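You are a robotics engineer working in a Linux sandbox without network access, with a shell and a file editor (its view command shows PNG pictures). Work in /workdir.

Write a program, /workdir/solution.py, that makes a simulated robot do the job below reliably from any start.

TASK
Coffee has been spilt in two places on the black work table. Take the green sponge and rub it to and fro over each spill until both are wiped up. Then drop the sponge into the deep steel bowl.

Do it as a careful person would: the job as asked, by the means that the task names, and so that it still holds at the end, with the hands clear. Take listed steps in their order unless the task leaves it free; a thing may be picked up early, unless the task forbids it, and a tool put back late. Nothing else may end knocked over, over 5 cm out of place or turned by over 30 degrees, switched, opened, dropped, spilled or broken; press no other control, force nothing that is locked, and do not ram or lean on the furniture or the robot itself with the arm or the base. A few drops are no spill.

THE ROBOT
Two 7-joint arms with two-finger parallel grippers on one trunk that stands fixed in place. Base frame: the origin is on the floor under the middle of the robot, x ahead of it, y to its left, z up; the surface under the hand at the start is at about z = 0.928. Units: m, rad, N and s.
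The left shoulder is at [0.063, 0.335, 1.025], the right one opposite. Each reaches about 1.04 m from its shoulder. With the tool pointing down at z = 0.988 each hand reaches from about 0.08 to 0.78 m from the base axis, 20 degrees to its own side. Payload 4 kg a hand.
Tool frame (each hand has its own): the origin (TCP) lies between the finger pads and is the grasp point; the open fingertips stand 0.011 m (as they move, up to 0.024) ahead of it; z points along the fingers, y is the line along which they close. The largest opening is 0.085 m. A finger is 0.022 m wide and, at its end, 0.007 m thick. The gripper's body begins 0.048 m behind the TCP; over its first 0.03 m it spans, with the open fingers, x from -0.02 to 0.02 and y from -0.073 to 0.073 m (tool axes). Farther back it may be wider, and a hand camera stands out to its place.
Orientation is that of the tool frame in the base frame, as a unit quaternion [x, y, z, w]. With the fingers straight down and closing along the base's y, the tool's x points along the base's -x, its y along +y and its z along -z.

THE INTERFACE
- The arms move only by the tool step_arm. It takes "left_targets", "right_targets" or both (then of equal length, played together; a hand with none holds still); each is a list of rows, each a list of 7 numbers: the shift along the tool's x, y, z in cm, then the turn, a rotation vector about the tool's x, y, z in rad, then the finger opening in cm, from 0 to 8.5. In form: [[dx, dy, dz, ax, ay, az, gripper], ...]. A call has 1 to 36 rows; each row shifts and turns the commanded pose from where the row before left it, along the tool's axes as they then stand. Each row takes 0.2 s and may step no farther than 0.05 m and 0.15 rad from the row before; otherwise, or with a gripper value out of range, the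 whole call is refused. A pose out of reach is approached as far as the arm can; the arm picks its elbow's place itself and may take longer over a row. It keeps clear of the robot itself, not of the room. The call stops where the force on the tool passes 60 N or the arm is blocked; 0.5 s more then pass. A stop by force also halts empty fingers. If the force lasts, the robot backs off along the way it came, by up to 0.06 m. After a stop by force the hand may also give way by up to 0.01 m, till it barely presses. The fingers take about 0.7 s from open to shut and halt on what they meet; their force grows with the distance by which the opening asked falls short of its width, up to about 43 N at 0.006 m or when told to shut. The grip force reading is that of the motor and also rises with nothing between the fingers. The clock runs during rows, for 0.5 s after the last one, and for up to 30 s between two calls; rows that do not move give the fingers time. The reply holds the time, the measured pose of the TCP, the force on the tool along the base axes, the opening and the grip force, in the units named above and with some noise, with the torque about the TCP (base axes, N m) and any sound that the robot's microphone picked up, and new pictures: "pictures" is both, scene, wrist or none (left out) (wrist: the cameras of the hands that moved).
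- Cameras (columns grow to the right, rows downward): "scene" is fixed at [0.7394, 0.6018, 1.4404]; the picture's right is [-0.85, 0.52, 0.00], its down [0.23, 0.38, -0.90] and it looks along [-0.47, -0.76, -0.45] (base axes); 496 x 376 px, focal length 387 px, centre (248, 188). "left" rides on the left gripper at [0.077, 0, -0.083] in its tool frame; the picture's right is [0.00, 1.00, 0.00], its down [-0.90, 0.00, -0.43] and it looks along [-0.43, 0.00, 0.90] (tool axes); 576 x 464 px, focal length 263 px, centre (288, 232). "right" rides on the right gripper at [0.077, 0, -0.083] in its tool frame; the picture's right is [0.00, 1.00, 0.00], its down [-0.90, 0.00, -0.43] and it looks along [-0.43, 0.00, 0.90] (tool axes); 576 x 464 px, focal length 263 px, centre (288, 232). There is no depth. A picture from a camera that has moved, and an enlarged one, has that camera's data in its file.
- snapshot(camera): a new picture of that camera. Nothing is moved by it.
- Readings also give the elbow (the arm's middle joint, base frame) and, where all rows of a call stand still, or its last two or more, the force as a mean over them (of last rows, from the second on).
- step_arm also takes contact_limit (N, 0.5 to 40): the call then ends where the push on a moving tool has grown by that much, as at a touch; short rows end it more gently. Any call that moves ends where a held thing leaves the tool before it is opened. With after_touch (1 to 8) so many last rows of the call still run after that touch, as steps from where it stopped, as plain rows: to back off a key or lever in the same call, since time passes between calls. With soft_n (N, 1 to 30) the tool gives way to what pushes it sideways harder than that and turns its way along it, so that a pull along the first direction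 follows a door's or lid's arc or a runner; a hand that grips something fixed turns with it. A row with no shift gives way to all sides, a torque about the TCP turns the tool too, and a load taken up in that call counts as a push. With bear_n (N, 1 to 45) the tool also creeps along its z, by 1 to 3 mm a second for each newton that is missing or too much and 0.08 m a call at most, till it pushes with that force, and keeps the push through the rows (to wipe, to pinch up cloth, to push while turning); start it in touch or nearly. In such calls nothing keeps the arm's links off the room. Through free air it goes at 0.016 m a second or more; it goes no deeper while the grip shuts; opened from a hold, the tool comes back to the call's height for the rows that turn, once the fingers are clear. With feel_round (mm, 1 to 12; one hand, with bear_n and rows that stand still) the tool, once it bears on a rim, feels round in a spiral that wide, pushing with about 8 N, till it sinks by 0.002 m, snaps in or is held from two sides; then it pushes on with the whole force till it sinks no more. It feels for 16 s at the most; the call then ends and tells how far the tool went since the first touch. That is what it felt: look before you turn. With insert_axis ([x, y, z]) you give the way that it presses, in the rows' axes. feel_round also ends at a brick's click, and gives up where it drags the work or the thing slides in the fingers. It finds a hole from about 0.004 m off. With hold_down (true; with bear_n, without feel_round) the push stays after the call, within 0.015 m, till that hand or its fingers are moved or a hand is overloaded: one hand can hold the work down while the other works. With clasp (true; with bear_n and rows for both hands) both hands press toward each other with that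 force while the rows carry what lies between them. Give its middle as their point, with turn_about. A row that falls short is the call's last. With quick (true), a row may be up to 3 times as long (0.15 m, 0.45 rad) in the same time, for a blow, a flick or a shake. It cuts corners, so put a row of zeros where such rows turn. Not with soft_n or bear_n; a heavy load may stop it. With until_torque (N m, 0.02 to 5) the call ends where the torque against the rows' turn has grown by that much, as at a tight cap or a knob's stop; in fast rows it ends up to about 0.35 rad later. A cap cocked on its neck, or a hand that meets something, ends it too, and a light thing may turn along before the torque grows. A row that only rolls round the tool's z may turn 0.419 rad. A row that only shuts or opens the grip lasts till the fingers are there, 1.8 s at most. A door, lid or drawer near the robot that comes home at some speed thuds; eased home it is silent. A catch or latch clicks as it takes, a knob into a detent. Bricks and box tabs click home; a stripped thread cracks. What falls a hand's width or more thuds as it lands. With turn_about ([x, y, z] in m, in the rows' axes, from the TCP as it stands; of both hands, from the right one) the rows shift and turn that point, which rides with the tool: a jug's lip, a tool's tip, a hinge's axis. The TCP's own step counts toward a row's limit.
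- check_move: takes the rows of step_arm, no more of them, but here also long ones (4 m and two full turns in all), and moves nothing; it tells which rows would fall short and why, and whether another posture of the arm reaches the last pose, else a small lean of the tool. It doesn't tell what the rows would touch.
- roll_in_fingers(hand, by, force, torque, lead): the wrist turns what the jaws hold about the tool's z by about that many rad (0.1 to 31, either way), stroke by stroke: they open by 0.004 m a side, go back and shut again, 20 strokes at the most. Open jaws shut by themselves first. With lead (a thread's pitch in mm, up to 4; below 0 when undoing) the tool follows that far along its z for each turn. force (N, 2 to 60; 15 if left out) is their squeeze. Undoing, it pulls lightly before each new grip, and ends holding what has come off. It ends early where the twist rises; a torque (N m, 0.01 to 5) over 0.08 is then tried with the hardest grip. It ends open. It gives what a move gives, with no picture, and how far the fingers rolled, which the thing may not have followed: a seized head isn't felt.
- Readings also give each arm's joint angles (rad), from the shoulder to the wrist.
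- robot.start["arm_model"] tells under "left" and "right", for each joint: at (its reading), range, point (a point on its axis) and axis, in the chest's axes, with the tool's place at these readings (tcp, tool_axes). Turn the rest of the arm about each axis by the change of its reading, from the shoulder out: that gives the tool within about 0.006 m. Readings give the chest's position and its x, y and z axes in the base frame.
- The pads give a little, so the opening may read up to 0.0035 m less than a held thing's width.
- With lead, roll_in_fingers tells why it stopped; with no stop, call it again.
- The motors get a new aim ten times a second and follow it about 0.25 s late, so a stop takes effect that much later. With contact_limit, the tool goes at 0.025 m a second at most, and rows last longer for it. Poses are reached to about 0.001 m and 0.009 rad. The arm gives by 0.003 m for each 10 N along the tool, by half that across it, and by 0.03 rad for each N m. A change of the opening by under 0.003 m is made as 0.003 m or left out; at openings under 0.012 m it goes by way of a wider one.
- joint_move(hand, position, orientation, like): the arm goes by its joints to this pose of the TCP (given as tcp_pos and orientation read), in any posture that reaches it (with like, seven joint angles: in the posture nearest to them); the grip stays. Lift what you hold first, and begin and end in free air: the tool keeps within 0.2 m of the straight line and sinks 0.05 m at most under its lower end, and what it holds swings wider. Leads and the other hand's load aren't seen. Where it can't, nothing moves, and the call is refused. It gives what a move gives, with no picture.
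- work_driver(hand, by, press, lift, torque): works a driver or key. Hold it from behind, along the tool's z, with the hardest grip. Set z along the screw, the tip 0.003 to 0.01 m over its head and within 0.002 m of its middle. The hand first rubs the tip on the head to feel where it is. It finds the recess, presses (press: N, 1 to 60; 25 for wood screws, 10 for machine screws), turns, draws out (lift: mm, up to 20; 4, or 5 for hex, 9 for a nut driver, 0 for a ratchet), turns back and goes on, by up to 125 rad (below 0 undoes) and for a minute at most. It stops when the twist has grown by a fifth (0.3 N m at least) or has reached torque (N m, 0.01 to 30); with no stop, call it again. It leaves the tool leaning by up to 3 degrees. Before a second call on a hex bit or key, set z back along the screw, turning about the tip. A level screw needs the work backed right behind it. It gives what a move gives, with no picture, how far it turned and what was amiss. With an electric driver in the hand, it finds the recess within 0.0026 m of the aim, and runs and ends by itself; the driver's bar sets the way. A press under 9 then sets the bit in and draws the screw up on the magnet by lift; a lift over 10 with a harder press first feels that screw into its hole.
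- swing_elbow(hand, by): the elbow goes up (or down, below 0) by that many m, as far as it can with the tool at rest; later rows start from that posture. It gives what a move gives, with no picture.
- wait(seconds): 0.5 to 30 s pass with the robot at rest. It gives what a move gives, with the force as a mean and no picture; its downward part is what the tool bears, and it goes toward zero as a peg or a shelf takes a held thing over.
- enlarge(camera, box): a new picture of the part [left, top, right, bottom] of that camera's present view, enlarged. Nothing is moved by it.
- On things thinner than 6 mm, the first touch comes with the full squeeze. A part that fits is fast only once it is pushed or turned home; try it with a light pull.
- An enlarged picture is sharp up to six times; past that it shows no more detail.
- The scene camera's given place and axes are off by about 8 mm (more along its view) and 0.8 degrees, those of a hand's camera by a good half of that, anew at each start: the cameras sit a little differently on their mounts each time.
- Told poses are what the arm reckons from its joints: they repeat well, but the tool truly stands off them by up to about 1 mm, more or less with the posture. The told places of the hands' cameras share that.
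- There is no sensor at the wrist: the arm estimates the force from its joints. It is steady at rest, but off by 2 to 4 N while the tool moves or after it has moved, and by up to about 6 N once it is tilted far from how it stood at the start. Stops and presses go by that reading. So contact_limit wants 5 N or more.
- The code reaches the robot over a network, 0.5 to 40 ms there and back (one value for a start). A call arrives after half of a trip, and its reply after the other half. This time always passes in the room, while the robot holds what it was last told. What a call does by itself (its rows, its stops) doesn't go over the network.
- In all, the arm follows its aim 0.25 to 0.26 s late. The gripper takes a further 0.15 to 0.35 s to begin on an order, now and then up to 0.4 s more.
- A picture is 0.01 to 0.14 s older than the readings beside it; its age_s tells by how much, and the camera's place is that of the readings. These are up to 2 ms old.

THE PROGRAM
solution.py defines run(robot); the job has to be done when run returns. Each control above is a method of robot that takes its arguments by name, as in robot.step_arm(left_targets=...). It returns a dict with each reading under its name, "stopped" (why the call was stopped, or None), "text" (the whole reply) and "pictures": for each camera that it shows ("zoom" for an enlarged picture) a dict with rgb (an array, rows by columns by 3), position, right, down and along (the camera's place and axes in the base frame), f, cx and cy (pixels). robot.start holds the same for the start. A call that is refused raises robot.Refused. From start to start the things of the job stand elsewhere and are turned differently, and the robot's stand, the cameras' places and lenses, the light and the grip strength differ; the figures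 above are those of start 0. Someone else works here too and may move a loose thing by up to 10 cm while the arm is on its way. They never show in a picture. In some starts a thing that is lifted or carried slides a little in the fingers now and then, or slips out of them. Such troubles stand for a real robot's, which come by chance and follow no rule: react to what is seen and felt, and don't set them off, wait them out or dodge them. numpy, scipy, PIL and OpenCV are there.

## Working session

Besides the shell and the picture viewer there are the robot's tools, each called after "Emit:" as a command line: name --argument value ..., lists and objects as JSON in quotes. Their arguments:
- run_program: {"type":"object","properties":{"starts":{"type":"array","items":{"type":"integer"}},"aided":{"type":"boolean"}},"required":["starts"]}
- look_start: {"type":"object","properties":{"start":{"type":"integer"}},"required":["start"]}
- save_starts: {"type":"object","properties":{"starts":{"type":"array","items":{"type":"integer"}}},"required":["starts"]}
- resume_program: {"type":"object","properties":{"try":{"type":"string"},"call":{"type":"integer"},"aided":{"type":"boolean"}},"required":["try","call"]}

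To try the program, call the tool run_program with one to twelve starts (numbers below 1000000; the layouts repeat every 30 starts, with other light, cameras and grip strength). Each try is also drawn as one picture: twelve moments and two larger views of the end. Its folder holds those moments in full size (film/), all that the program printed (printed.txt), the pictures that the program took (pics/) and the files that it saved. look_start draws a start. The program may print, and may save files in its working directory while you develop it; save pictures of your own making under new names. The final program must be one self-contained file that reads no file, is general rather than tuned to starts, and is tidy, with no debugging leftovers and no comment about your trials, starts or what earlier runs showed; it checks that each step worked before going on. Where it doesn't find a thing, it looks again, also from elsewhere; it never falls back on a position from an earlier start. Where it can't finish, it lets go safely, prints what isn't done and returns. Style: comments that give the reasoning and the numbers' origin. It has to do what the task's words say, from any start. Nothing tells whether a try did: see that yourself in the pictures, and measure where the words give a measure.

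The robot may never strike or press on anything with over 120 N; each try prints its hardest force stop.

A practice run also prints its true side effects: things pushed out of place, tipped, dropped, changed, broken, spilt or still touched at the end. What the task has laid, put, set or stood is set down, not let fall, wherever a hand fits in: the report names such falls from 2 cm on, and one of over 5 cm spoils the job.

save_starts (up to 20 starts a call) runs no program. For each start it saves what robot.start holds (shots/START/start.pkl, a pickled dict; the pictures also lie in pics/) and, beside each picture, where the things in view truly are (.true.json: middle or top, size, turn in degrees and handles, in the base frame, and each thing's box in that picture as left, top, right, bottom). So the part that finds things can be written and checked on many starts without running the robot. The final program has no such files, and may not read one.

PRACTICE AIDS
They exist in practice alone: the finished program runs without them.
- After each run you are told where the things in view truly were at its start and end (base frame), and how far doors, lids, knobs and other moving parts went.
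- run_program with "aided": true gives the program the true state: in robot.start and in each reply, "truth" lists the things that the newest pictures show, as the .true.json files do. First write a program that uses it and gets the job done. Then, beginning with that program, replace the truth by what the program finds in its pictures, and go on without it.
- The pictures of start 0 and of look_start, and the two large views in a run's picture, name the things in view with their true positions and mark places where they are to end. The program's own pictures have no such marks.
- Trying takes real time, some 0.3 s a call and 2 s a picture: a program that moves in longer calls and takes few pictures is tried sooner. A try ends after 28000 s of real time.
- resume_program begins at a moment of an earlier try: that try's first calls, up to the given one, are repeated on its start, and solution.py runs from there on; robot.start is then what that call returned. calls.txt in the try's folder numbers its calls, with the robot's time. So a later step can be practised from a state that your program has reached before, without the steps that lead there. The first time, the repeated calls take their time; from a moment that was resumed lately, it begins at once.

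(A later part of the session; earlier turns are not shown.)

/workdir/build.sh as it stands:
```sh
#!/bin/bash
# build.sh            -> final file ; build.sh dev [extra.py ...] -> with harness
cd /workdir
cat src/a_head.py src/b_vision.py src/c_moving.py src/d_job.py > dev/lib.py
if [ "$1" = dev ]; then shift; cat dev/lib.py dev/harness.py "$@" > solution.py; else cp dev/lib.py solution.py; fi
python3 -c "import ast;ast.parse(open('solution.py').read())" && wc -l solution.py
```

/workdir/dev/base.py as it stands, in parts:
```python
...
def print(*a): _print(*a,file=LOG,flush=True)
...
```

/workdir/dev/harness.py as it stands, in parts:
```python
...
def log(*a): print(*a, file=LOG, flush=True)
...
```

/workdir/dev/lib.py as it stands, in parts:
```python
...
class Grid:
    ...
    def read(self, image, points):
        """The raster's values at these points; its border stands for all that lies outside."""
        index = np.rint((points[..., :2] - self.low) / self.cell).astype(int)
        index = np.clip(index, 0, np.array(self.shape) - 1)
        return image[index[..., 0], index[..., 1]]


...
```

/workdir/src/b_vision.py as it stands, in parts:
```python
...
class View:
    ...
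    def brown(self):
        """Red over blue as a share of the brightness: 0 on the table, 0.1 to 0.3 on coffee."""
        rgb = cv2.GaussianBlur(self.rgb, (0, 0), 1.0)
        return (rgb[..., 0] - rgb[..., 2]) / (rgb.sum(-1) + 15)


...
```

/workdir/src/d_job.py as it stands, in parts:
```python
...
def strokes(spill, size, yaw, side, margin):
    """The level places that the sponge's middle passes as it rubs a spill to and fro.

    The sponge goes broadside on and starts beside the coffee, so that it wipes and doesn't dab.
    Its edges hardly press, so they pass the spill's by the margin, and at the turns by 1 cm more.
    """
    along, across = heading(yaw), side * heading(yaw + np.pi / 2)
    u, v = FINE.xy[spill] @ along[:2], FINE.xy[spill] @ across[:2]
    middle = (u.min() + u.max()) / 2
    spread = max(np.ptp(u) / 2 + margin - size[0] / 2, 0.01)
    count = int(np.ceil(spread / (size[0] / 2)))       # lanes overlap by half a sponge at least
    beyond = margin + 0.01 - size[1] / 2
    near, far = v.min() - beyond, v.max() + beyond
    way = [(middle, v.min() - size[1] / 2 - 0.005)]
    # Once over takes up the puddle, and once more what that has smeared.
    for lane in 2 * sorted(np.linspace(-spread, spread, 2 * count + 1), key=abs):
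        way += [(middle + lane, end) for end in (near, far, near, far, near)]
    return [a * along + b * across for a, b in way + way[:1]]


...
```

View /workdir/runs/025_start6191/film.png

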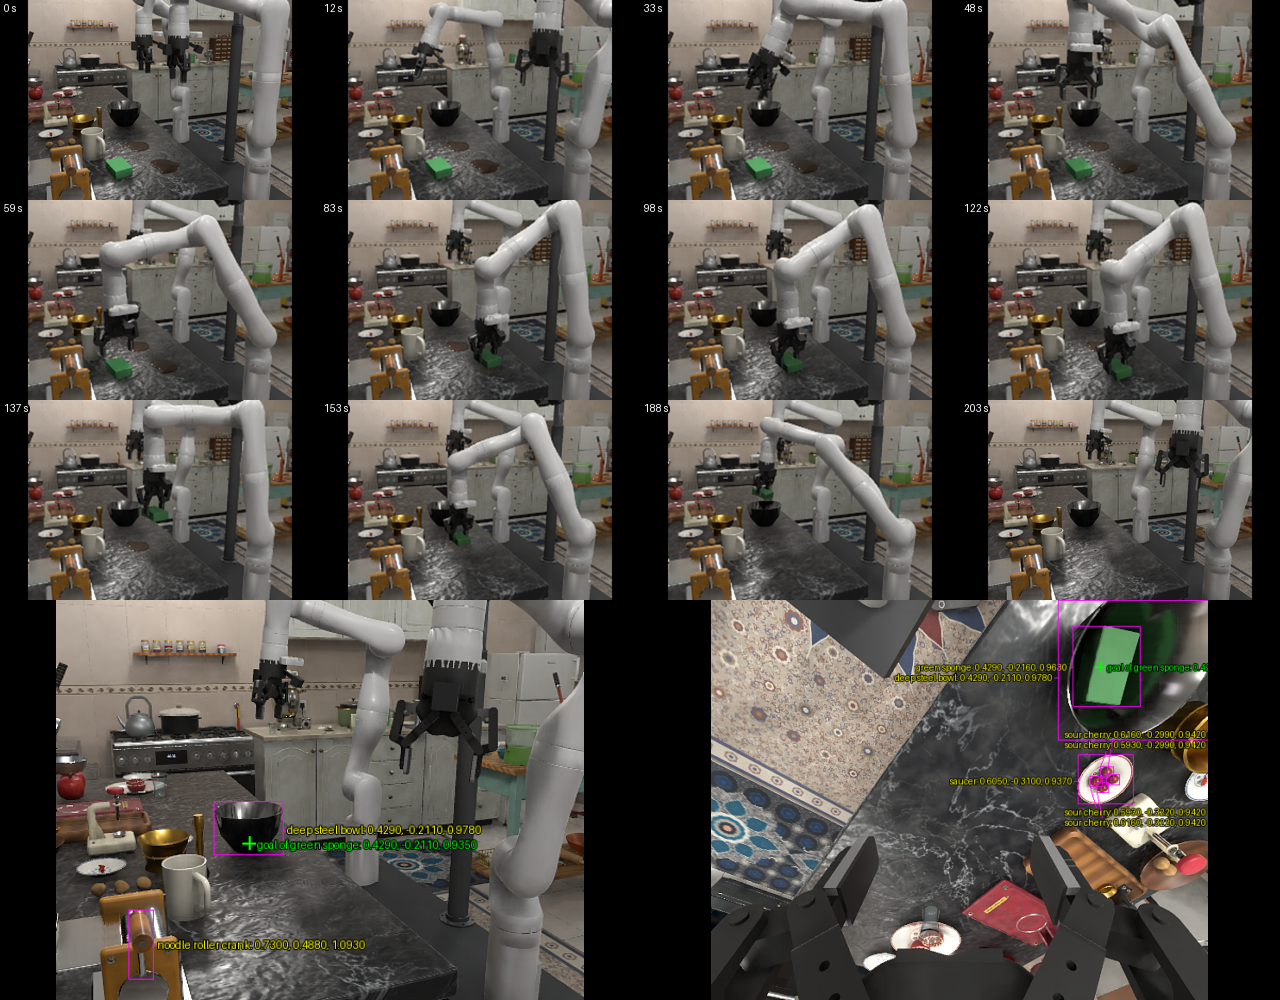

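```bash
cd /workdir; cat dev/insp.py; ls runs/025_start6191 | head -70
```

```text
# brown maps of inspection views: insp.py pkl...
import sys,pickle,glob,os; sys.path.insert(0,'/workdir/dev')
from lib import *
top=[];bot=[]
for f in sys.argv[1:]:
    v=View(*pickle.load(open(f,'rb'))); c=v.hit(np.array([288,107.]),TABLE); S=pickle.load(open(sorted(glob.glob(os.path.dirname(f)+'/survey*.pk'))[0],'rb'))[2]
    m=min(S,key=lambda s:np.linalg.norm(middle_of(s)-c)); c=middle_of(m); g=Grid(c[:2]-.1,c[:2]+.1,.001)
    im,seen=v.on_plane(v.rgb,g,TABLE); b=cv2.GaussianBlur(v.on_plane(v.brown(),g,TABLE)[0],(0,0),1)
    im=(255*np.clip(im/255,0,1)**.6).astype('u1')[:200,:200,::-1].copy(); b=cv2.applyColorMap((np.clip((b+.03)/.08,0,1)*255).astype('u1'),cv2.COLORMAP_JET)[:200,:200].copy(); b[~seen[:200,:200]]=0
    cv2.drawContours(b,cv2.findContours(FINE.read(m,g.xy).astype('u1'),0,1)[0],-1,(0,0,0),1); cv2.putText(im,f.split('/')[1][:3]+' '+f.split('/')[1][9:]+' '+os.path.basename(f)[:4],(2,12),0,.45,(0,255,255),1)
    top.append(im); bot.append(b)
n=8
while len(top)%n: top.append(0*top[0]); bot.append(0*bot[0])
cv2.imwrite('/workdir/dev/o.png',np.vstack([np.hstack(x[i:i+n]) for i in range(0,len(top),n) for x in(top,bot)]))
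calls.txt
film
film.png
log.txt
p001_survey_right.pkl
p002_survey_right.pkl
p003_survey_right.pkl
p004_survey_right.pkl
p005_survey_right.pkl
p006_survey_right.pkl
p007_survey_left.pkl
p008_survey_left.pkl
p009_survey_left.pkl
p010_survey_left.pkl
p011_survey_left.pkl
p012_survey_left.pkl
p013_pick_left.pkl
p014_pick_left.pkl
p015_pick_left.pkl
p016_pick_left.pkl
p017_pick_left.pkl
p018_pick_left.pkl
p019_clean_right.pkl
p020_rub_left.pkl
p021_inspect_left.pkl
p022_clean_right.pkl
p023_rub_left.pkl
p024_inspect_left.pkl
p025_watch_bowl_right.pkl
p026_watch_bowl_left.pkl
p027_drop_left.pkl
p028_drop_left.pkl
pics
printed.txt
solution.py
survey012.pk
trace.pk
```

```bash
cd /workdir; python3 dev/insp.py $(for s in 6034 6096 6128 6160 6191 6223 6254 6286; do ls runs/025_start$s/p*_inspect_*.pkl; done)
```

```text
(no output)
```

View /workdir/dev/o.png

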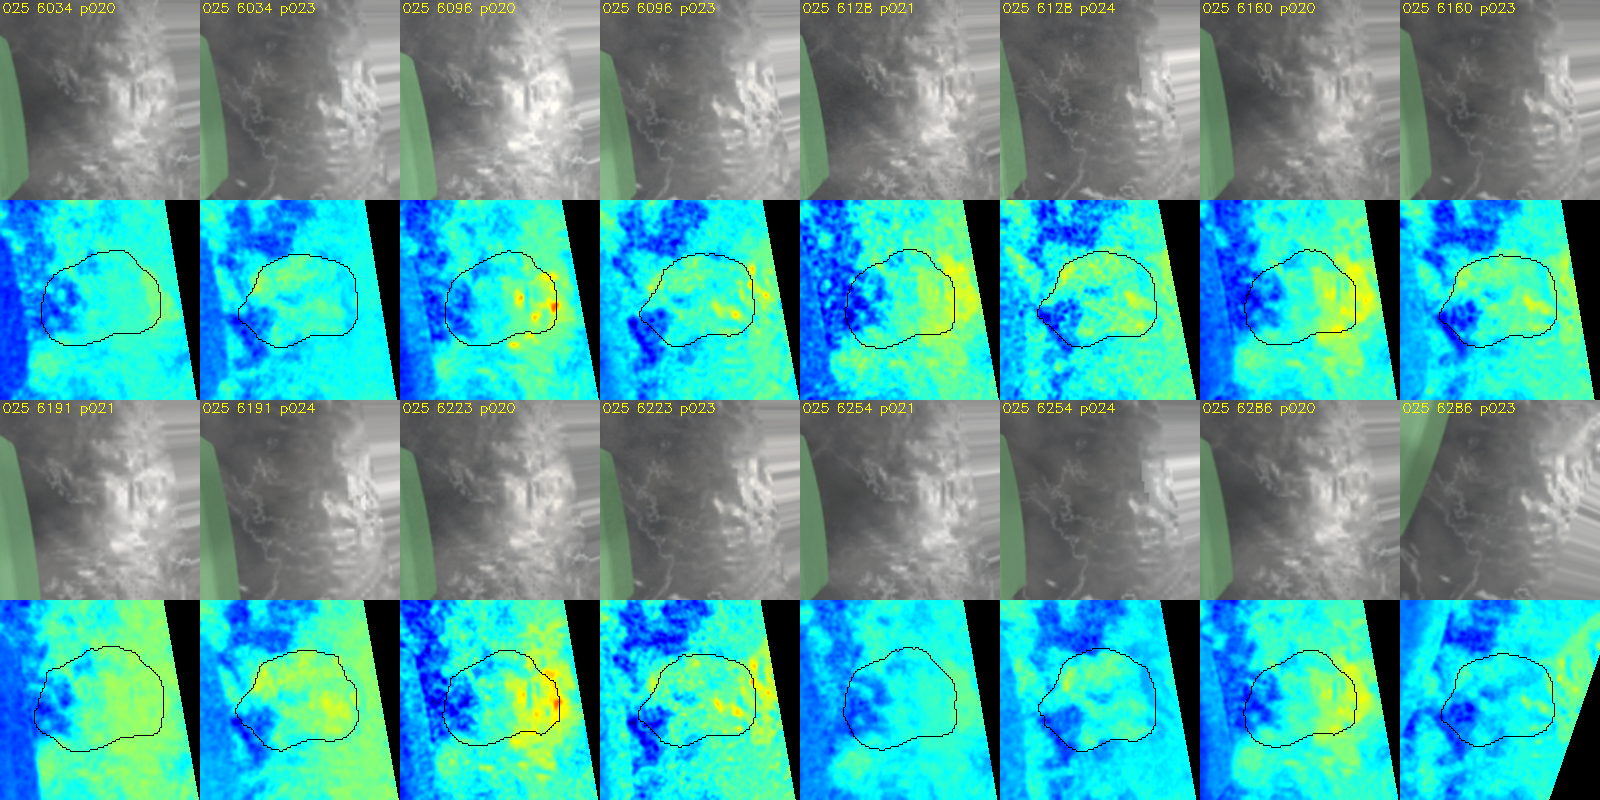

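```bash
cd /workdir; python3 - <<'E'
p='src/d_job.py'; s=open(p).read()
a='''    # Once over takes up the puddle, and once more what that has smeared.
    for lane in 2 * sorted('''
b='''    # Once over takes up the puddle, and twice more its film, which a wet sponge is slow to take.
    for lane in 3 * sorted('''
assert s.count(a)==1; open(p,'w').write(s.replace(a,b))
E
./build.sh dev
```

```text
979 solution.py
```

Emit:
run_program --starts '[6034,6096,6191,6254]'

```text
start 6034: the program ran to its end; ended at 198 s after 103 calls; force stops 0; side effects: none; picture: runs/026_start6034/film.png
truly, at the start (base frame, m): green sponge middle [0.62, 0.25, 0.943]; deep steel bowl middle [0.437, -0.226, 0.978], turned 52.0 degrees; brass pestle middle [0.625, -0.065, 0.998], turned -90.0 degrees; brass mortar middle [0.69, -0.16, 0.964], turned -90.0 degrees; sour cherry middle [0.643, -0.299, 0.942], turned -90.0 degrees; cream jug middle [0.672, 0.121, 0.978], turned 110.0 degrees
truly, at the end (base frame, m): green sponge middle [0.437, -0.224, 0.964]; deep steel bowl middle [0.437, -0.226, 0.978], turned 52.0 degrees
truly, parts that move: cherry stoner plunger slides from 0 (shut) to 22 (open) mm: -0 at the start, -0 to -0 on the way, -0 at the end; front noodle roll turns from 0 (shut) to 360 (open) degrees: 0 at the start, 0 to 0 on the way, 0 at the end; back noodle roll turns from 0 (shut) to 360 (open) degrees: 0 at the start, 0 to 0 on the way, 0 at the end; noodle roller crank turns from 0 (shut) to 360 (open) degrees: 0 at the start, 0 to 0 on the way, 0 at the end; butter churn crank turns from 0 (shut) to 360 (open) degrees: 0 at the start, 0 to 0 on the way, 0 at the end; churn dasher turns from 0 (shut) to 360 (open)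 degrees: 0 at the start, 0 to 0 on the way, 0 at the end
Both spills are wiped up and the sponge is in the bowl.

start 6096: the program ran to its end; ended at 207 s after 110 calls; force stops 0; side effects: none; picture: runs/026_start6096/film.png
truly, at the start (base frame, m): green sponge middle [0.62, 0.25, 0.943]; deep steel bowl middle [0.452, -0.176, 0.978], turned 62.0 degrees; brass pestle middle [0.625, -0.065, 0.998], turned -90.0 degrees; cream jug middle [0.672, 0.122, 0.978], turned 110.0 degrees; brass mortar middle [0.69, -0.16, 0.964], turned -90.0 degrees
truly, at the end (base frame, m): green sponge middle [0.453, -0.177, 0.965]; deep steel bowl middle [0.452, -0.176, 0.978], turned 62.0 degrees
truly, parts that move: cherry stoner plunger slides from 0 (shut) to 22 (open) mm: -0 at the start, -0 to -0 on the way, -0 at the end; front noodle roll turns from 0 (shut) to 360 (open) degrees: 0 at the start, 0 to 0 on the way, 0 at the end; back noodle roll turns from 0 (shut) to 360 (open) degrees: 0 at the start, 0 to 0 on the way, 0 at the end; noodle roller crank turns from 0 (shut) to 360 (open) degrees: 0 at the start, 0 to 0 on the way, 0 at the end; butter churn crank turns from 0 (shut) to 360 (open) degrees: 0 at the start, 0 to 0 on the way, 0 at the end; churn dasher turns from 0 (shut) to 360 (open) degrees: 0 at the start, 0 to 0 on the way, 0 at the end
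Both spills are wiped up and the sponge is in the bowl.

start 6191: the program ran to its end; ended at 248 s after 113 calls; force stops 0; side effects: none; picture: runs/026_start6191/film.png
truly, at the start (base frame, m): green sponge middle [0.57, 0.25, 0.943]; deep steel bowl middle [0.429, -0.211, 0.978], turned 66.0 degrees; brass pestle middle [0.575, -0.065, 0.998], turned -90.0 degrees; brass mortar middle [0.64, -0.16, 0.964], turned -90.0 degrees; cream jug middle [0.622, 0.121, 0.978], turned 110.0 degrees; sour cherry middle [0.593, -0.299, 0.942], turned -90.0 degrees; dried lime middle [0.696, -0.037, 0.942], turned -90.0 degrees; sour cherry middle [0.616, -0.299, 0.942], turned -90.0 degrees; sour cherry middle [0.593, -0.322, 0.942], turned -90.0 degrees; saucer middle [0.605, -0.31, 0.937], turned -90.0 degrees; sour cherry middle [0.616, -0.322, 0.942], turned -90.0 degrees
truly, at the end (base frame, m): green sponge middle [0.431, -0.218, 0.962]; deep steel bowl middle [0.429, -0.211, 0.978], turned 66.0 degrees; sour cherry middle [0.593, -0.322, 0.942], turned -90.0 degrees; sour cherry middle [0.593, -0.299, 0.942], turned -90.0 degrees; saucer middle [0.605, -0.31, 0.937], turned -90.0 degrees; sour cherry middle [0.616, -0.322, 0.942], turned -90.0 degrees; sour cherry middle [0.616, -0.299, 0.942], turned -90.0 degrees
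truly, parts that move: cherry stoner plunger slides from 0 (shut) to 22 (open) mm: -0 at the start, -0 to -0 on the way, -0 at the end; front noodle roll turns from 0 (shut) to 360 (open) degrees: 0 at the start, 0 to 0 on the way, 0 at the end; back noodle roll turns from 0 (shut) to 360 (open) degrees: 0 at the start, 0 to 0 on the way, 0 at the end; noodle roller crank turns from 0 (shut) to 360 (open) degrees: 0 at the start, 0 to 0 on the way, 0 at the end; butter churn crank turns from 0 (shut) to 360 (open) degrees: 0 at the start, 0 to 0 on the way, 0 at the end; churn dasher turns from 0 (shut) to 360 (open) degrees: 0 at the start, 0 to 0 on the way, 0 at the end
Both spills are wiped up and the sponge is in the bowl.

start 6254: the program ran to its end; ended at 206 s after 104 calls; force stops 0; side effects: none; picture: runs/026_start6254/film.png
truly, at the start (base frame, m): green sponge middle [0.67, 0.2, 0.943]; deep steel bowl middle [0.525, -0.287, 0.978], turned 19.0 degrees; brass pestle middle [0.675, -0.115, 0.998], turned -90.0 degrees
truly, at the end (base frame, m): green sponge middle [0.532, -0.294, 0.96]; deep steel bowl middle [0.526, -0.289, 0.978], turned 19.0 degrees
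truly, parts that move: cherry stoner plunger slides from 0 (shut) to 22 (open) mm: -0 at the start, -0 to -0 on the way, -0 at the end; front noodle roll turns from 0 (shut) to 360 (open) degrees: 0 at the start, 0 to 0 on the way, 0 at the end; back noodle roll turns from 0 (shut) to 360 (open) degrees: 0 at the start, 0 to 0 on the way, 0 at the end; noodle roller crank turns from 0 (shut) to 360 (open) degrees: 0 at the start, 0 to 0 on the way, 0 at the end; butter churn crank turns from 0 (shut) to 360 (open) degrees: 0 at the start, 0 to 0 on the way, 0 at the end; churn dasher turns from 0 (shut) to 360 (open) degrees: 0 at the start, 0 to 0 on the way, 0 at the end
Both spills are wiped up and the sponge is in the bowl.
```

```bash
cd /workdir; python3 dev/summ.py 026; python3 dev/insp.py $(for r in 025 026; do for s in 6034 6096 6191 6254; do ls runs/${r}_start$s/p*_inspect_*.pkl; done; done)
```

```text
6034 | drops/tint 0.0/0 0.0/-2 | iou 0.93 | bowl .75 .74 .74 .88 | yaw [99] z 0.975 F 4 | drop z 1.034 lean 7 | looks 5  
      true gap/seen gap/crowding: drop 21/23/0.4 else 40/40/0.0 pick 17/16/1.0 rub 24/18/1.5
6096 | drops/tint 0.0/-1 0.0/-3 | iou 0.94 | bowl .56 .56 .56 .85 | yaw [100] z 0.975 F 3 | drop z 1.033 lean 1 | looks 5  
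      true gap/seen gap/crowding: drop 22/23/0.4 else 40/40/0.0 pick 17/16/1.6 rub 21/18/1.5
6191 | drops/tint 0.0/1 0.0/-1 | iou 0.93 | bowl .75 .75 .75 .86 | yaw [100, 101] z 0.976 F 5 | drop z 1.033 lean 5 | looks 6  
      true gap/seen gap/crowding: drop 16/23/0.4 else 40/40/0.0 pick 16/6/4.4 rub 19/22/0.8
6254 | drops/tint 0.0/-1 0.0/-2 | iou 0.90 | bowl .81 .81 .84 .87 | yaw [99] z 0.975 F 2 | drop z 1.043 lean 25 | looks 5  
      true gap/seen gap/crowding: drop 24/27/0.2 else 38/36/0.0 pick 18/17/2.1 rub 28/24/0.6
```

View /workdir/dev/o.png

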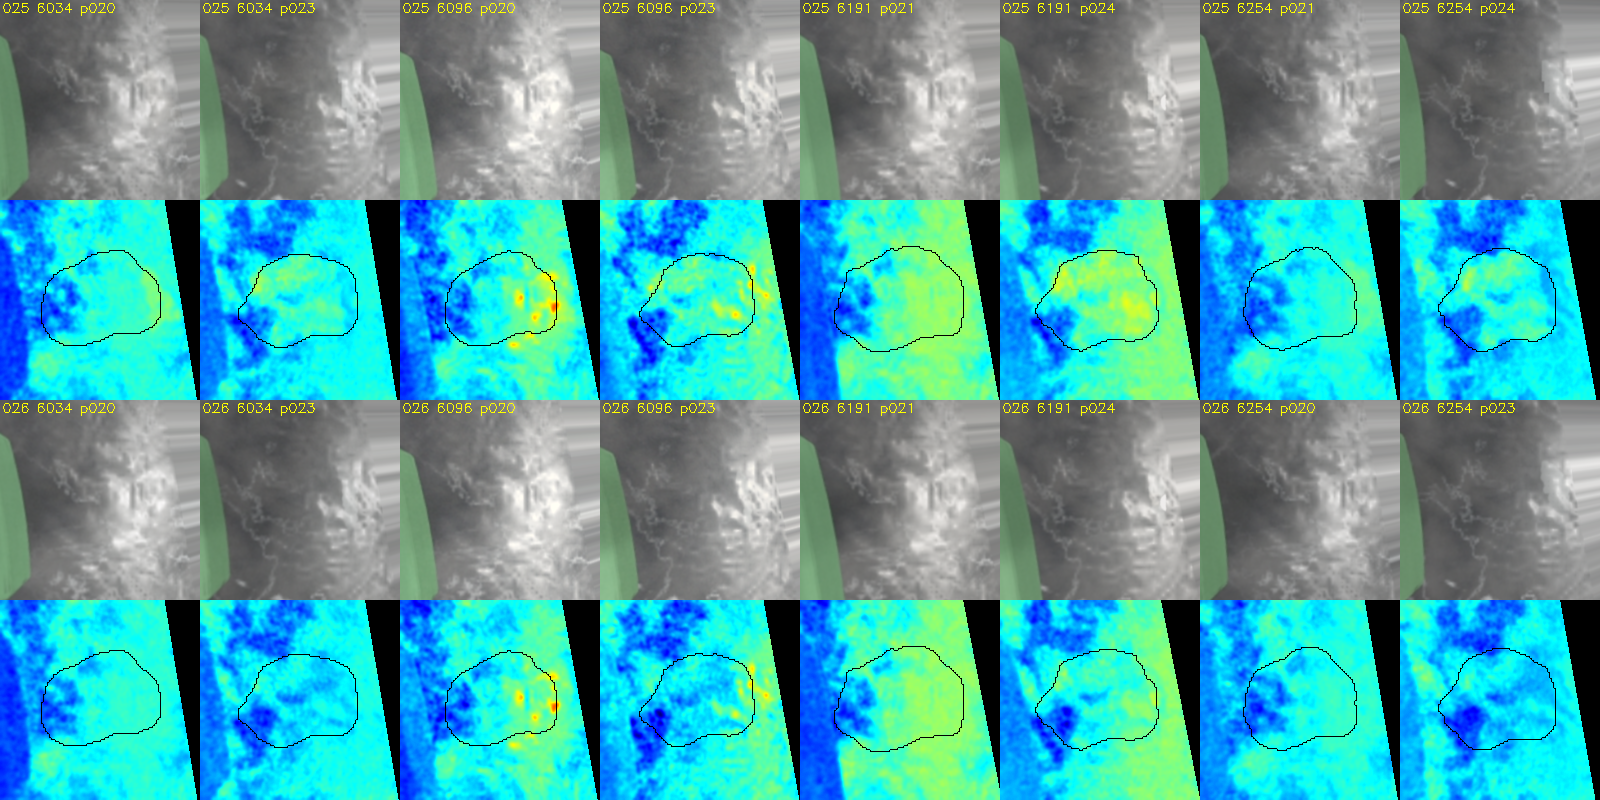

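```bash
cd /workdir
python3 - <<'E'
import glob,numpy as np
first=[];second={}
for d in sorted(glob.glob('runs/0*')):
    r=d.split('/')[1][:3]
    if r not in('011','012','013','018','020','025','026'): continue
    try: t=[float(l.split()[5]) for l in open(d+'/log.txt') if l.startswith('INSPECT')]
    except Exception as e: continue
    if t: first.append(t[0]); second.setdefault(r,[]).append(round(1000*t[-1],1))
print(np.sort(np.round(1000*np.array(first),1))); print(second)
E
grep -n "0.006 else" -B2 src/b_vision.py
```

```text
[-2.9 -1.4 -1.4 -1.1 -1.  -0.9 -0.8 -0.8 -0.8 -0.7 -0.6 -0.5 -0.4 -0.3
 -0.3 -0.3 -0.2 -0.2 -0.2 -0.2 -0.1 -0.1 -0.1  0.  -0.   0.  -0.   0.1
  0.1  0.2  0.2  0.2  0.3  0.4  0.4  0.4  0.5  0.5  0.6  0.7  0.7  0.7
  1.1  1.2  1.2]
{'011': [2.6, 3.1, -3.0, 2.7], '012': [2.6, -0.2], '013': [-0.4, 3.3, 3.7, 2.6, -0.7, 2.5, 2.4, 0.3, 2.7, 2.8], '018': [-1.4, 2.7, 2.7, -2.4, 3.0, 2.9, 2.6, -1.3, -1.1, 4.0], '020': [4.1, -1.1, 3.0, 3.8, 0.2], '025': [2.3, 3.0, 0.2, 3.1, 3.3, 3.7, 4.4, 4.1, 3.4, -1.1], '026': [-1.9, -3.1, -1.3, -2.5]}
174-    drops = near & (brown > 0.06)      # well above the grain, well below a puddle
175-    # A film is too faint for single cells, but clean stone varies by only 0.003 over a whole spill.
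176:    return drops | spill if np.median(brown[spill & seen]) > 0.006 else drops
```

```bash
cd /workdir; python3 - <<'E'
p='src/b_vision.py'; s=open(p).read()
a='''    # A film is too faint for single cells, but clean stone varies by only 0.003 over a whole spill.
    return drops | spill if np.median(brown[spill & seen]) > 0.006 else drops'''
b='''    # A film is too faint for single cells, but over a whole spill clean stone stays under 0.002.
    return drops | spill if np.median(brown[spill & seen]) > 0.003 else drops'''
assert s.count(a)==1; open(p,'w').write(s.replace(a,b))
E
./build.sh; awk 'length>100{print FNR": "length}' solution.py; grep -nE "open\(|pickle|import os|import json|truth|harness|log\(" solution.py; grep -niE "trial|start [0-9]|earlier run|debug|todo" solution.py; cp solution.py dev/final_candidate.py; md5sum solution.py; tail -22 solution.py
```

```text
908 solution.py
307:    shade = np.log(view.rgb.mean(-1) + 0.25 * view.grey)
360:    images = [view.on_plane(70 * np.log(view.rgb / view.grey + 0.4) + 70, grid, TABLE)[0]
e20743d181637c48e89e534ccddcae14  solution.py
        for hand in HANDS:
            with contextlib.suppress(Setback):
                self.arms.grip(hand, OPEN)
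                self.park(hand)


def run(robot):
    job = Job(robot)
    for _ in range(ATTEMPTS):
        try:
            job.work()
            break
        except Setback as setback:
            print(f"Setback: {setback}.")
        finally:
            job.withdraw()
    if job.wiped < 2:
        print(f"Not done: of two spills, {len(job.spills)} found and {job.wiped} seen to be clean.")
    if not job.dropped:
        print("Not done: the sponge is not in the bowl.")
    if job.wiped == 2 and job.dropped:
        print("Both spills are wiped up and the sponge is in the bowl.")
```

Emit:
run_program --starts '[20,21,22,23,24,25,26,27,28,29]'

```text
start 20: the program ran to its end; ended at 205 s after 105 calls; force stops 0; side effects: none; picture: runs/027_start20/film.png
truly, at the start (base frame, m): green sponge middle [0.62, 0.25, 0.943]; deep steel bowl middle [0.426, -0.175, 0.978], turned 88.0 degrees; brass pestle middle [0.625, -0.065, 0.998], turned -90.0 degrees; brass mortar middle [0.69, -0.16, 0.964], turned -90.0 degrees; cream jug middle [0.672, 0.121, 0.978], turned 110.0 degrees
truly, at the end (base frame, m): green sponge middle [0.426, -0.174, 0.964]; deep steel bowl middle [0.426, -0.175, 0.978], turned 88.0 degrees
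truly, parts that move: cherry stoner plunger slides from 0 (shut) to 22 (open) mm: -0 at the start, -0 to -0 on the way, -0 at the end; front noodle roll turns from 0 (shut) to 360 (open) degrees: 0 at the start, 0 to 0 on the way, 0 at the end; back noodle roll turns from 0 (shut) to 360 (open) degrees: 0 at the start, 0 to 0 on the way, 0 at the end; noodle roller crank turns from 0 (shut) to 360 (open) degrees: 0 at the start, 0 to 0 on the way, 0 at the end; butter churn crank turns from 0 (shut) to 360 (open) degrees: 0 at the start, 0 to 0 on the way, 0 at the end; churn dasher turns from 0 (shut) to 360 (open) degrees: 0 at the start, 0 to 0 on the way, 0 at the end
Both spills are wiped up and the sponge is in the bowl.

start 21: the program ran to its end; ended at 204 s after 107 calls; force stops 0; side effects: none; picture: runs/027_start21/film.png
truly, at the start (base frame, m): green sponge middle [0.62, 0.25, 0.943]; deep steel bowl middle [0.419, -0.161, 0.978], turned 61.0 degrees; brass pestle middle [0.625, -0.065, 0.998], turned -90.0 degrees; brass mortar middle [0.69, -0.16, 0.964], turned -90.0 degrees; sour cherry middle [0.643, -0.299, 0.942], turned -90.0 degrees
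truly, at the end (base frame, m): green sponge middle [0.418, -0.157, 0.962]; deep steel bowl middle [0.419, -0.161, 0.978], turned 61.0 degrees
truly, parts that move: cherry stoner plunger slides from 0 (shut) to 22 (open) mm: -0 at the start, -0 to -0 on the way, -0 at the end; front noodle roll turns from 0 (shut) to 360 (open) degrees: 0 at the start, 0 to 0 on the way, 0 at the end; back noodle roll turns from 0 (shut) to 360 (open) degrees: 0 at the start, 0 to 0 on the way, 0 at the end; noodle roller crank turns from 0 (shut) to 360 (open) degrees: 0 at the start, 0 to 0 on the way, 0 at the end; butter churn crank turns from 0 (shut) to 360 (open) degrees: 0 at the start, 0 to 0 on the way, 0 at the end; churn dasher turns from 0 (shut) to 360 (open) degrees: 0 at the start, 0 to 0 on the way, 0 at the end
Both spills are wiped up and the sponge is in the bowl.

start 22: the program ran to its end; ended at 206 s after 104 calls; force stops 0; side effects: none; picture: runs/027_start22/film.png
truly, at the start (base frame, m): green sponge middle [0.62, 0.2, 0.943]; deep steel bowl middle [0.468, -0.293, 0.978], turned -141.0 degrees; brass pestle middle [0.625, -0.115, 0.998], turned -90.0 degrees; cream jug middle [0.672, 0.071, 0.978], turned 110.0 degrees; brass mortar middle [0.69, -0.21, 0.964], turned -90.0 degrees
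truly, at the end (base frame, m): green sponge middle [0.472, -0.297, 0.96]; deep steel bowl middle [0.468, -0.293, 0.978], turned -141.0 degrees; sour cherry middle [0.643, -0.372, 0.942], turned -90.0 degrees
truly, parts that move: cherry stoner plunger slides from 0 (shut) to 22 (open) mm: -0 at the start, -0 to -0 on the way, -0 at the end; front noodle roll turns from 0 (shut) to 360 (open) degrees: 0 at the start, 0 to 0 on the way, 0 at the end; back noodle roll turns from 0 (shut) to 360 (open) degrees: 0 at the start, 0 to 0 on the way, 0 at the end; noodle roller crank turns from 0 (shut) to 360 (open) degrees: 0 at the start, 0 to 0 on the way, 0 at the end; butter churn crank turns from 0 (shut) to 360 (open) degrees: 0 at the start, 0 to 0 on the way, 0 at the end; churn dasher turns from 0 (shut) to 360 (open) degrees: 0 at the start, 0 to 0 on the way, 0 at the end
Both spills are wiped up and the sponge is in the bowl.

start 23: the program ran to its end; ended at 196 s after 103 calls; force stops 0; side effects: none; picture: runs/027_start23/film.png
truly, at the start (base frame, m): green sponge middle [0.67, 0.25, 0.943]; deep steel bowl middle [0.497, -0.286, 0.978], turned 162.0 degrees; brass pestle middle [0.675, -0.065, 0.998], turned -90.0 degrees
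truly, at the end (base frame, m): green sponge middle [0.499, -0.291, 0.961]; deep steel bowl middle [0.497, -0.286, 0.978], turned 162.0 degrees
truly, parts that move: cherry stoner plunger slides from 0 (shut) to 22 (open) mm: -0 at the start, -0 to -0 on the way, -0 at the end; front noodle roll turns from 0 (shut) to 360 (open) degrees: 0 at the start, 0 to 0 on the way, 0 at the end; back noodle roll turns from 0 (shut) to 360 (open) degrees: 0 at the start, 0 to 0 on the way, 0 at the end; noodle roller crank turns from 0 (shut) to 360 (open) degrees: 0 at the start, 0 to 0 on the way, 0 at the end; butter churn crank turns from 0 (shut) to 360 (open) degrees: 0 at the start, 0 to 0 on the way, 0 at the end; churn dasher turns from 0 (shut) to 360 (open) degrees: 0 at the start, 0 to 0 on the way, 0 at the end
Both spills are wiped up and the sponge is in the bowl.

start 24: the program ran to its end; ended at 248 s after 150 calls; force stops 0; side effects: none; picture: runs/027_start24/film.png
truly, at the start (base frame, m): green sponge middle [0.67, 0.25, 0.943]; deep steel bowl middle [0.447, -0.152, 0.978], turned 4.0 degrees; brass pestle middle [0.675, -0.065, 0.998], turned -90.0 degrees
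truly, at the end (base frame, m): green sponge middle [0.442, -0.148, 0.963]; deep steel bowl middle [0.447, -0.152, 0.978], turned 4.0 degrees
truly, parts that move: cherry stoner plunger slides from 0 (shut) to 22 (open) mm: -0 at the start, -0 to -0 on the way, -0 at the end; front noodle roll turns from 0 (shut) to 360 (open) degrees: 0 at the start, 0 to 0 on the way, 0 at the end; back noodle roll turns from 0 (shut) to 360 (open) degrees: 0 at the start, 0 to 0 on the way, 0 at the end; butter churn crank turns from 0 (shut) to 360 (open) degrees: 0 at the start, 0 to 0 on the way, 0 at the end; churn dasher turns from 0 (shut) to 360 (open) degrees: 0 at the start, 0 to 0 on the way, 0 at the end
Setback: the sponge is not in the bowl.
Both spills are wiped up and the sponge is in the bowl.

start 25: the program ran to its end; ended at 201 s after 105 calls; force stops 0; side effects: none; picture: runs/027_start25/film.png
truly, at the start (base frame, m): green sponge middle [0.67, 0.2, 0.943]; deep steel bowl middle [0.493, -0.229, 0.978], turned 123.0 degrees; brass pestle middle [0.675, -0.115, 0.998], turned -90.0 degrees
truly, at the end (base frame, m): green sponge middle [0.494, -0.231, 0.963]; deep steel bowl middle [0.493, -0.229, 0.978], turned 123.0 degrees
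truly, parts that move: cherry stoner plunger slides from 0 (shut) to 22 (open) mm: -0 at the start, -0 to -0 on the way, -0 at the end; front noodle roll turns from 0 (shut) to 360 (open) degrees: 0 at the start, 0 to 0 on the way, 0 at the end; back noodle roll turns from 0 (shut) to 360 (open) degrees: 0 at the start, 0 to 0 on the way, 0 at the end; noodle roller crank turns from 0 (shut) to 360 (open) degrees: 0 at the start, 0 to 0 on the way, 0 at the end; butter churn crank turns from 0 (shut) to 360 (open) degrees: 0 at the start, 0 to 0 on the way, 0 at the end; churn dasher turns from 0 (shut) to 360 (open) degrees: 0 at the start, 0 to 0 on the way, 0 at the end
Both spills are wiped up and the sponge is in the bowl.

start 26: the program ran to its end; ended at 191 s after 103 calls; force stops 0; side effects: none; picture: runs/027_start26/film.png
truly, at the start (base frame, m): green sponge middle [0.62, 0.25, 0.943]; deep steel bowl middle [0.404, -0.118, 0.978], turned -156.0 degrees; brass pestle middle [0.625, -0.065, 0.998], turned -90.0 degrees; cream jug middle [0.672, 0.121, 0.978], turned 110.0 degrees; brass mortar middle [0.69, -0.16, 0.964], turned -90.0 degrees
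truly, at the end (base frame, m): green sponge middle [0.403, -0.115, 0.963]; deep steel bowl middle [0.404, -0.118, 0.978], turned -156.0 degrees
truly, parts that move: cherry stoner plunger slides from 0 (shut) to 22 (open) mm: -0 at the start, -0 to -0 on the way, -0 at the end; front noodle roll turns from 0 (shut) to 360 (open) degrees: 0 at the start, 0 to 0 on the way, 0 at the end; back noodle roll turns from 0 (shut) to 360 (open) degrees: 0 at the start, 0 to 0 on the way, 0 at the end; noodle roller crank turns from 0 (shut) to 360 (open) degrees: 0 at the start, 0 to 0 on the way, 0 at the end; butter churn crank turns from 0 (shut) to 360 (open) degrees: 0 at the start, 0 to 0 on the way, 0 at the end; churn dasher turns from 0 (shut) to 360 (open) degrees: 0 at the start, 0 to 0 on the way, 0 at the end
Both spills are wiped up and the sponge is in the bowl.

start 27: the program ran to its end; ended at 191 s after 104 calls; force stops 0; side effects: none; picture: runs/027_start27/film.png
truly, at the start (base frame, m): green sponge middle [0.67, 0.15, 0.943]; deep steel bowl middle [0.489, -0.307, 0.978], turned 31.0 degrees; brass pestle middle [0.675, -0.165, 0.998], turned -90.0 degrees
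truly, at the end (base frame, m): green sponge middle [0.49, -0.313, 0.961]; deep steel bowl middle [0.489, -0.307, 0.978], turned 31.0 degrees
truly, parts that move: cherry stoner plunger slides from 0 (shut) to 22 (open) mm: -0 at the start, -0 to -0 on the way, -0 at the end; front noodle roll turns from 0 (shut) to 360 (open) degrees: 0 at the start, 0 to 0 on the way, 0 at the end; back noodle roll turns from 0 (shut) to 360 (open) degrees: 0 at the start, 0 to 0 on the way, 0 at the end; noodle roller crank turns from 0 (shut) to 360 (open) degrees: 0 at the start, 0 to 0 on the way, 0 at the end; butter churn crank turns from 0 (shut) to 360 (open) degrees: 0 at the start, 0 to 0 on the way, 0 at the end; churn dasher turns from 0 (shut) to 360 (open) degrees: 0 at the start, 0 to 0 on the way, 0 at the end
Both spills are wiped up and the sponge is in the bowl.

start 28: the program ran to its end; ended at 206 s after 104 calls; force stops 0; side effects: none; picture: runs/027_start28/film.png
truly, at the start (base frame, m): green sponge middle [0.67, 0.25, 0.943]; deep steel bowl middle [0.507, -0.344, 0.978], turned 15.0 degrees; brass pestle middle [0.675, -0.065, 0.998], turned -90.0 degrees
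truly, at the end (base frame, m): green sponge middle [0.512, -0.352, 0.961]; deep steel bowl middle [0.507, -0.344, 0.978], turned 15.0 degrees
truly, parts that move: cherry stoner plunger slides from 0 (shut) to 22 (open) mm: -0 at the start, -0 to -0 on the way, -0 at the end; front noodle roll turns from 0 (shut) to 360 (open) degrees: 0 at the start, 0 to 0 on the way, 0 at the end; back noodle roll turns from 0 (shut) to 360 (open) degrees: 0 at the start, 0 to 0 on the way, 0 at the end; noodle roller crank turns from 0 (shut) to 360 (open) degrees: 0 at the start, 0 to 0 on the way, 0 at the end; butter churn crank turns from 0 (shut) to 360 (open) degrees: 0 at the start, 0 to 0 on the way, 0 at the end; churn dasher turns from 0 (shut) to 360 (open) degrees: 0 at the start, 0 to 0 on the way, 0 at the end
Both spills are wiped up and the sponge is in the bowl.

start 29: the program ran to its end; ended at 201 s after 104 calls; force stops 0; side effects: none; picture: runs/027_start29/film.png
truly, at the start (base frame, m): green sponge middle [0.62, 0.2, 0.943]; deep steel bowl middle [0.478, -0.18, 0.978], turned -103.0 degrees; brass pestle middle [0.625, -0.115, 0.998], turned -90.0 degrees; cream jug middle [0.672, 0.071, 0.978], turned 110.0 degrees; brass mortar middle [0.69, -0.21, 0.964], turned -90.0 degrees
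truly, at the end (base frame, m): green sponge middle [0.477, -0.181, 0.963]; deep steel bowl middle [0.478, -0.18, 0.978], turned -103.0 degrees; sour cherry middle [0.643, -0.372, 0.942], turned -90.0 degrees
truly, parts that move: cherry stoner plunger slides from 0 (shut) to 22 (open) mm: -0 at the start, -0 to -0 on the way, -0 at the end; front noodle roll turns from 0 (shut) to 360 (open) degrees: 0 at the start, 0 to 0 on the way, 0 at the end; back noodle roll turns from 0 (shut) to 360 (open) degrees: 0 at the start, 0 to 0 on the way, 0 at the end; noodle roller crank turns from 0 (shut) to 360 (open) degrees: 0 at the start, 0 to 0 on the way, 0 at the end; butter churn crank turns from 0 (shut) to 360 (open) degrees: 0 at the start, 0 to 0 on the way, 0 at the end; churn dasher turns from 0 (shut) to 360 (open) degrees: 0 at the start, 0 to 0 on the way, 0 at the end
Both spills are wiped up and the sponge is in the bowl.
```

```bash
cd /workdir; ls runs/027_start24 runs/027_start24/film; ls runs/027_start24/pics | grep png | tr '\n' ' '; sed -n 85,125p runs/027_start24/calls.txt | cut -c1-200
```

```text
runs/027_start24:
calls.txt
film
film.png
pics
printed.txt
solution.py

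runs/027_start24/film:
00_0s.png
01_21s.png
02_33s.png
03_55s.png
04_78s.png
05_93s.png
06_116s.png
07_132s.png
08_163s.png
09_194s.png
10_218s.png
11_248s.png
000_left.png 000_right.png 000_scene.png 005_right.png 008_right.png 011_right.png 015_right.png 018_right.png 021_right.png 026_left.png 030_left.png 033_left.png 037_left.png 040_left.png 043_left.png 051_left.png 055_left.png 058_left.png 062_left.png 065_left.png 067_right.png 071_left.png 089_left.png 091_right.png 094_left.png 109_left.png 111_right.png 114_left.png 121_left.png 124_left.png 131_right.png 134_right.png 137_right.png 141_right.png 144_right.png 147_right.png 152_left.png 155_left.png 158_left.png 161_left.png 164_left.png 168_left.png 171_left.png 175_right.png 85 171.7 s swing_elbow
86 172.7 s wait
87 172.7 s snapshot
88 173.8 s wait
89 173.8 s snapshot
90 178.9 s step_arm
91 179.9 s wait
92 179.9 s snapshot
93 180.9 s step_arm
94 184.2 s step_arm
95 185.5 s step_arm
96 186.5 s step_arm
97 187.5 s wait
98 187.5 s snapshot
99 188.6 s step_arm
100 189.6 s wait
101 189.7 s snapshot
102 190.4 s step_arm
103 194.5 s step_arm
104 195.2 s step_arm
105 198.1 s step_arm
106 199.1 s wait
107 199.1 s snapshot
108 199.8 s step_arm
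109 200.8 s wait
110 200.8 s snapshot
111 201.8 s step_arm
112 202.8 s wait
113 202.8 s snapshot
114 206.0 s step_arm
115 207.0 s wait
116 207.0 s snapshot
117 207.7 s step_arm
118 208.7 s wait
119 208.7 s snapshot
120 209.6 s step_arm
121 210.6 s wait
122 210.6 s snapshot
123 215.0 s step_arm
124 217.9 s step_arm
125 218.9 s wait
```

View /workdir/runs/027_start24/film.png

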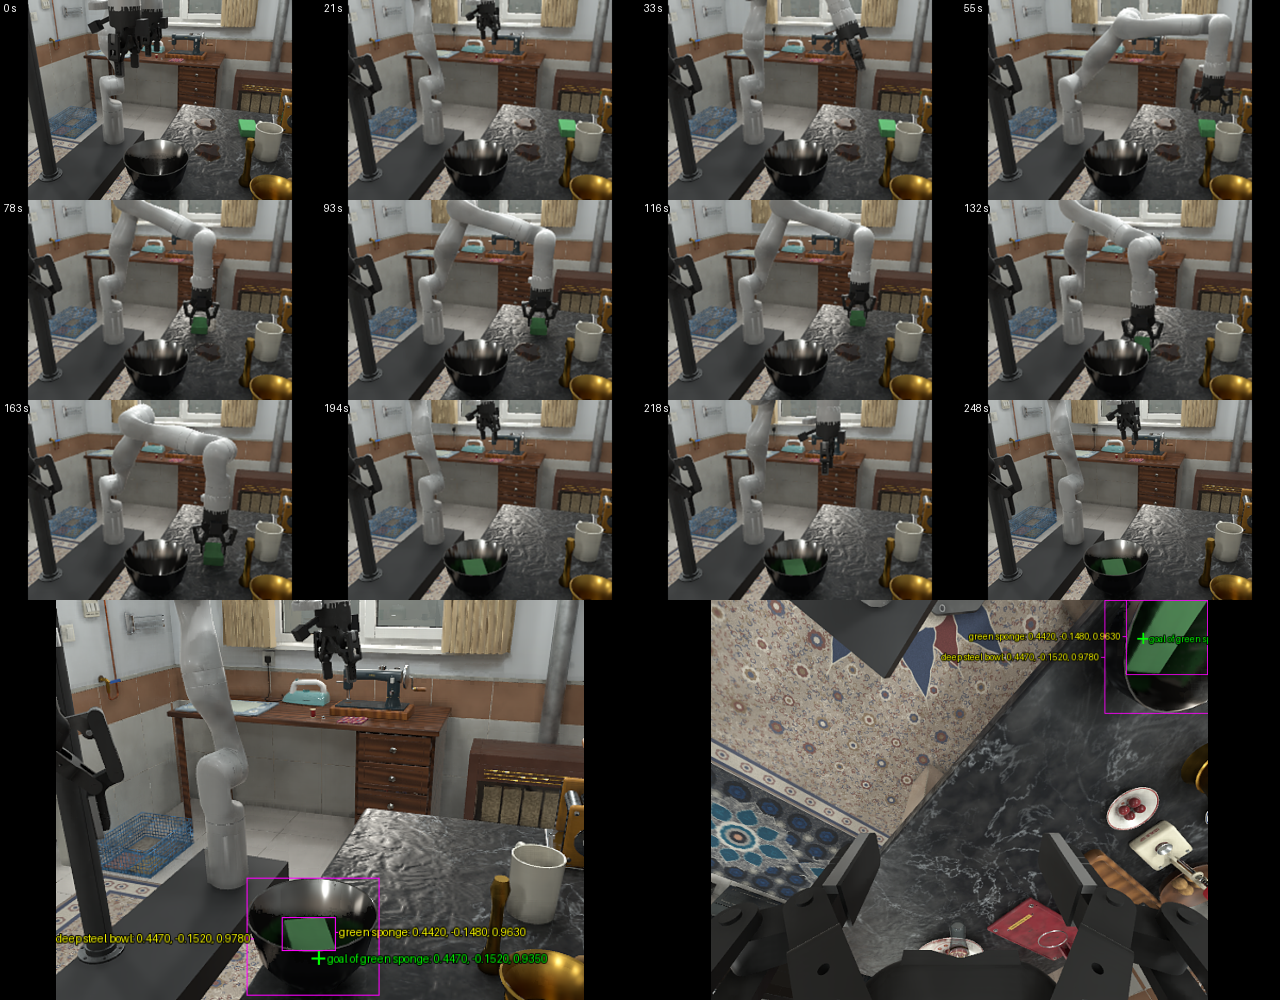

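```bash
cd /workdir; cat runs/027_start24/pics/124_left.json | head -c 900; echo; python3 - <<'E'
import cv2,numpy as np
d='runs/027_start24/pics/'
ims=[cv2.imread(d+n+'.png') for n in('114_left','121_left','124_left','111_right')]
cv2.imwrite('dev/o.png',np.vstack([np.hstack(ims[:2]),np.hstack(ims[2:])]))
E
```

```text
{"position": [0.473, -0.1958, 1.2776], "right": [-0.7938, -0.6082, 0.0025], "down": [-0.5933, 0.7752, 0.2169], "along": [-0.1339, 0.1707, -0.9762], "f": 262.8, "cx": 288.0, "cy": 232.0, "age_s": 0.045}
```

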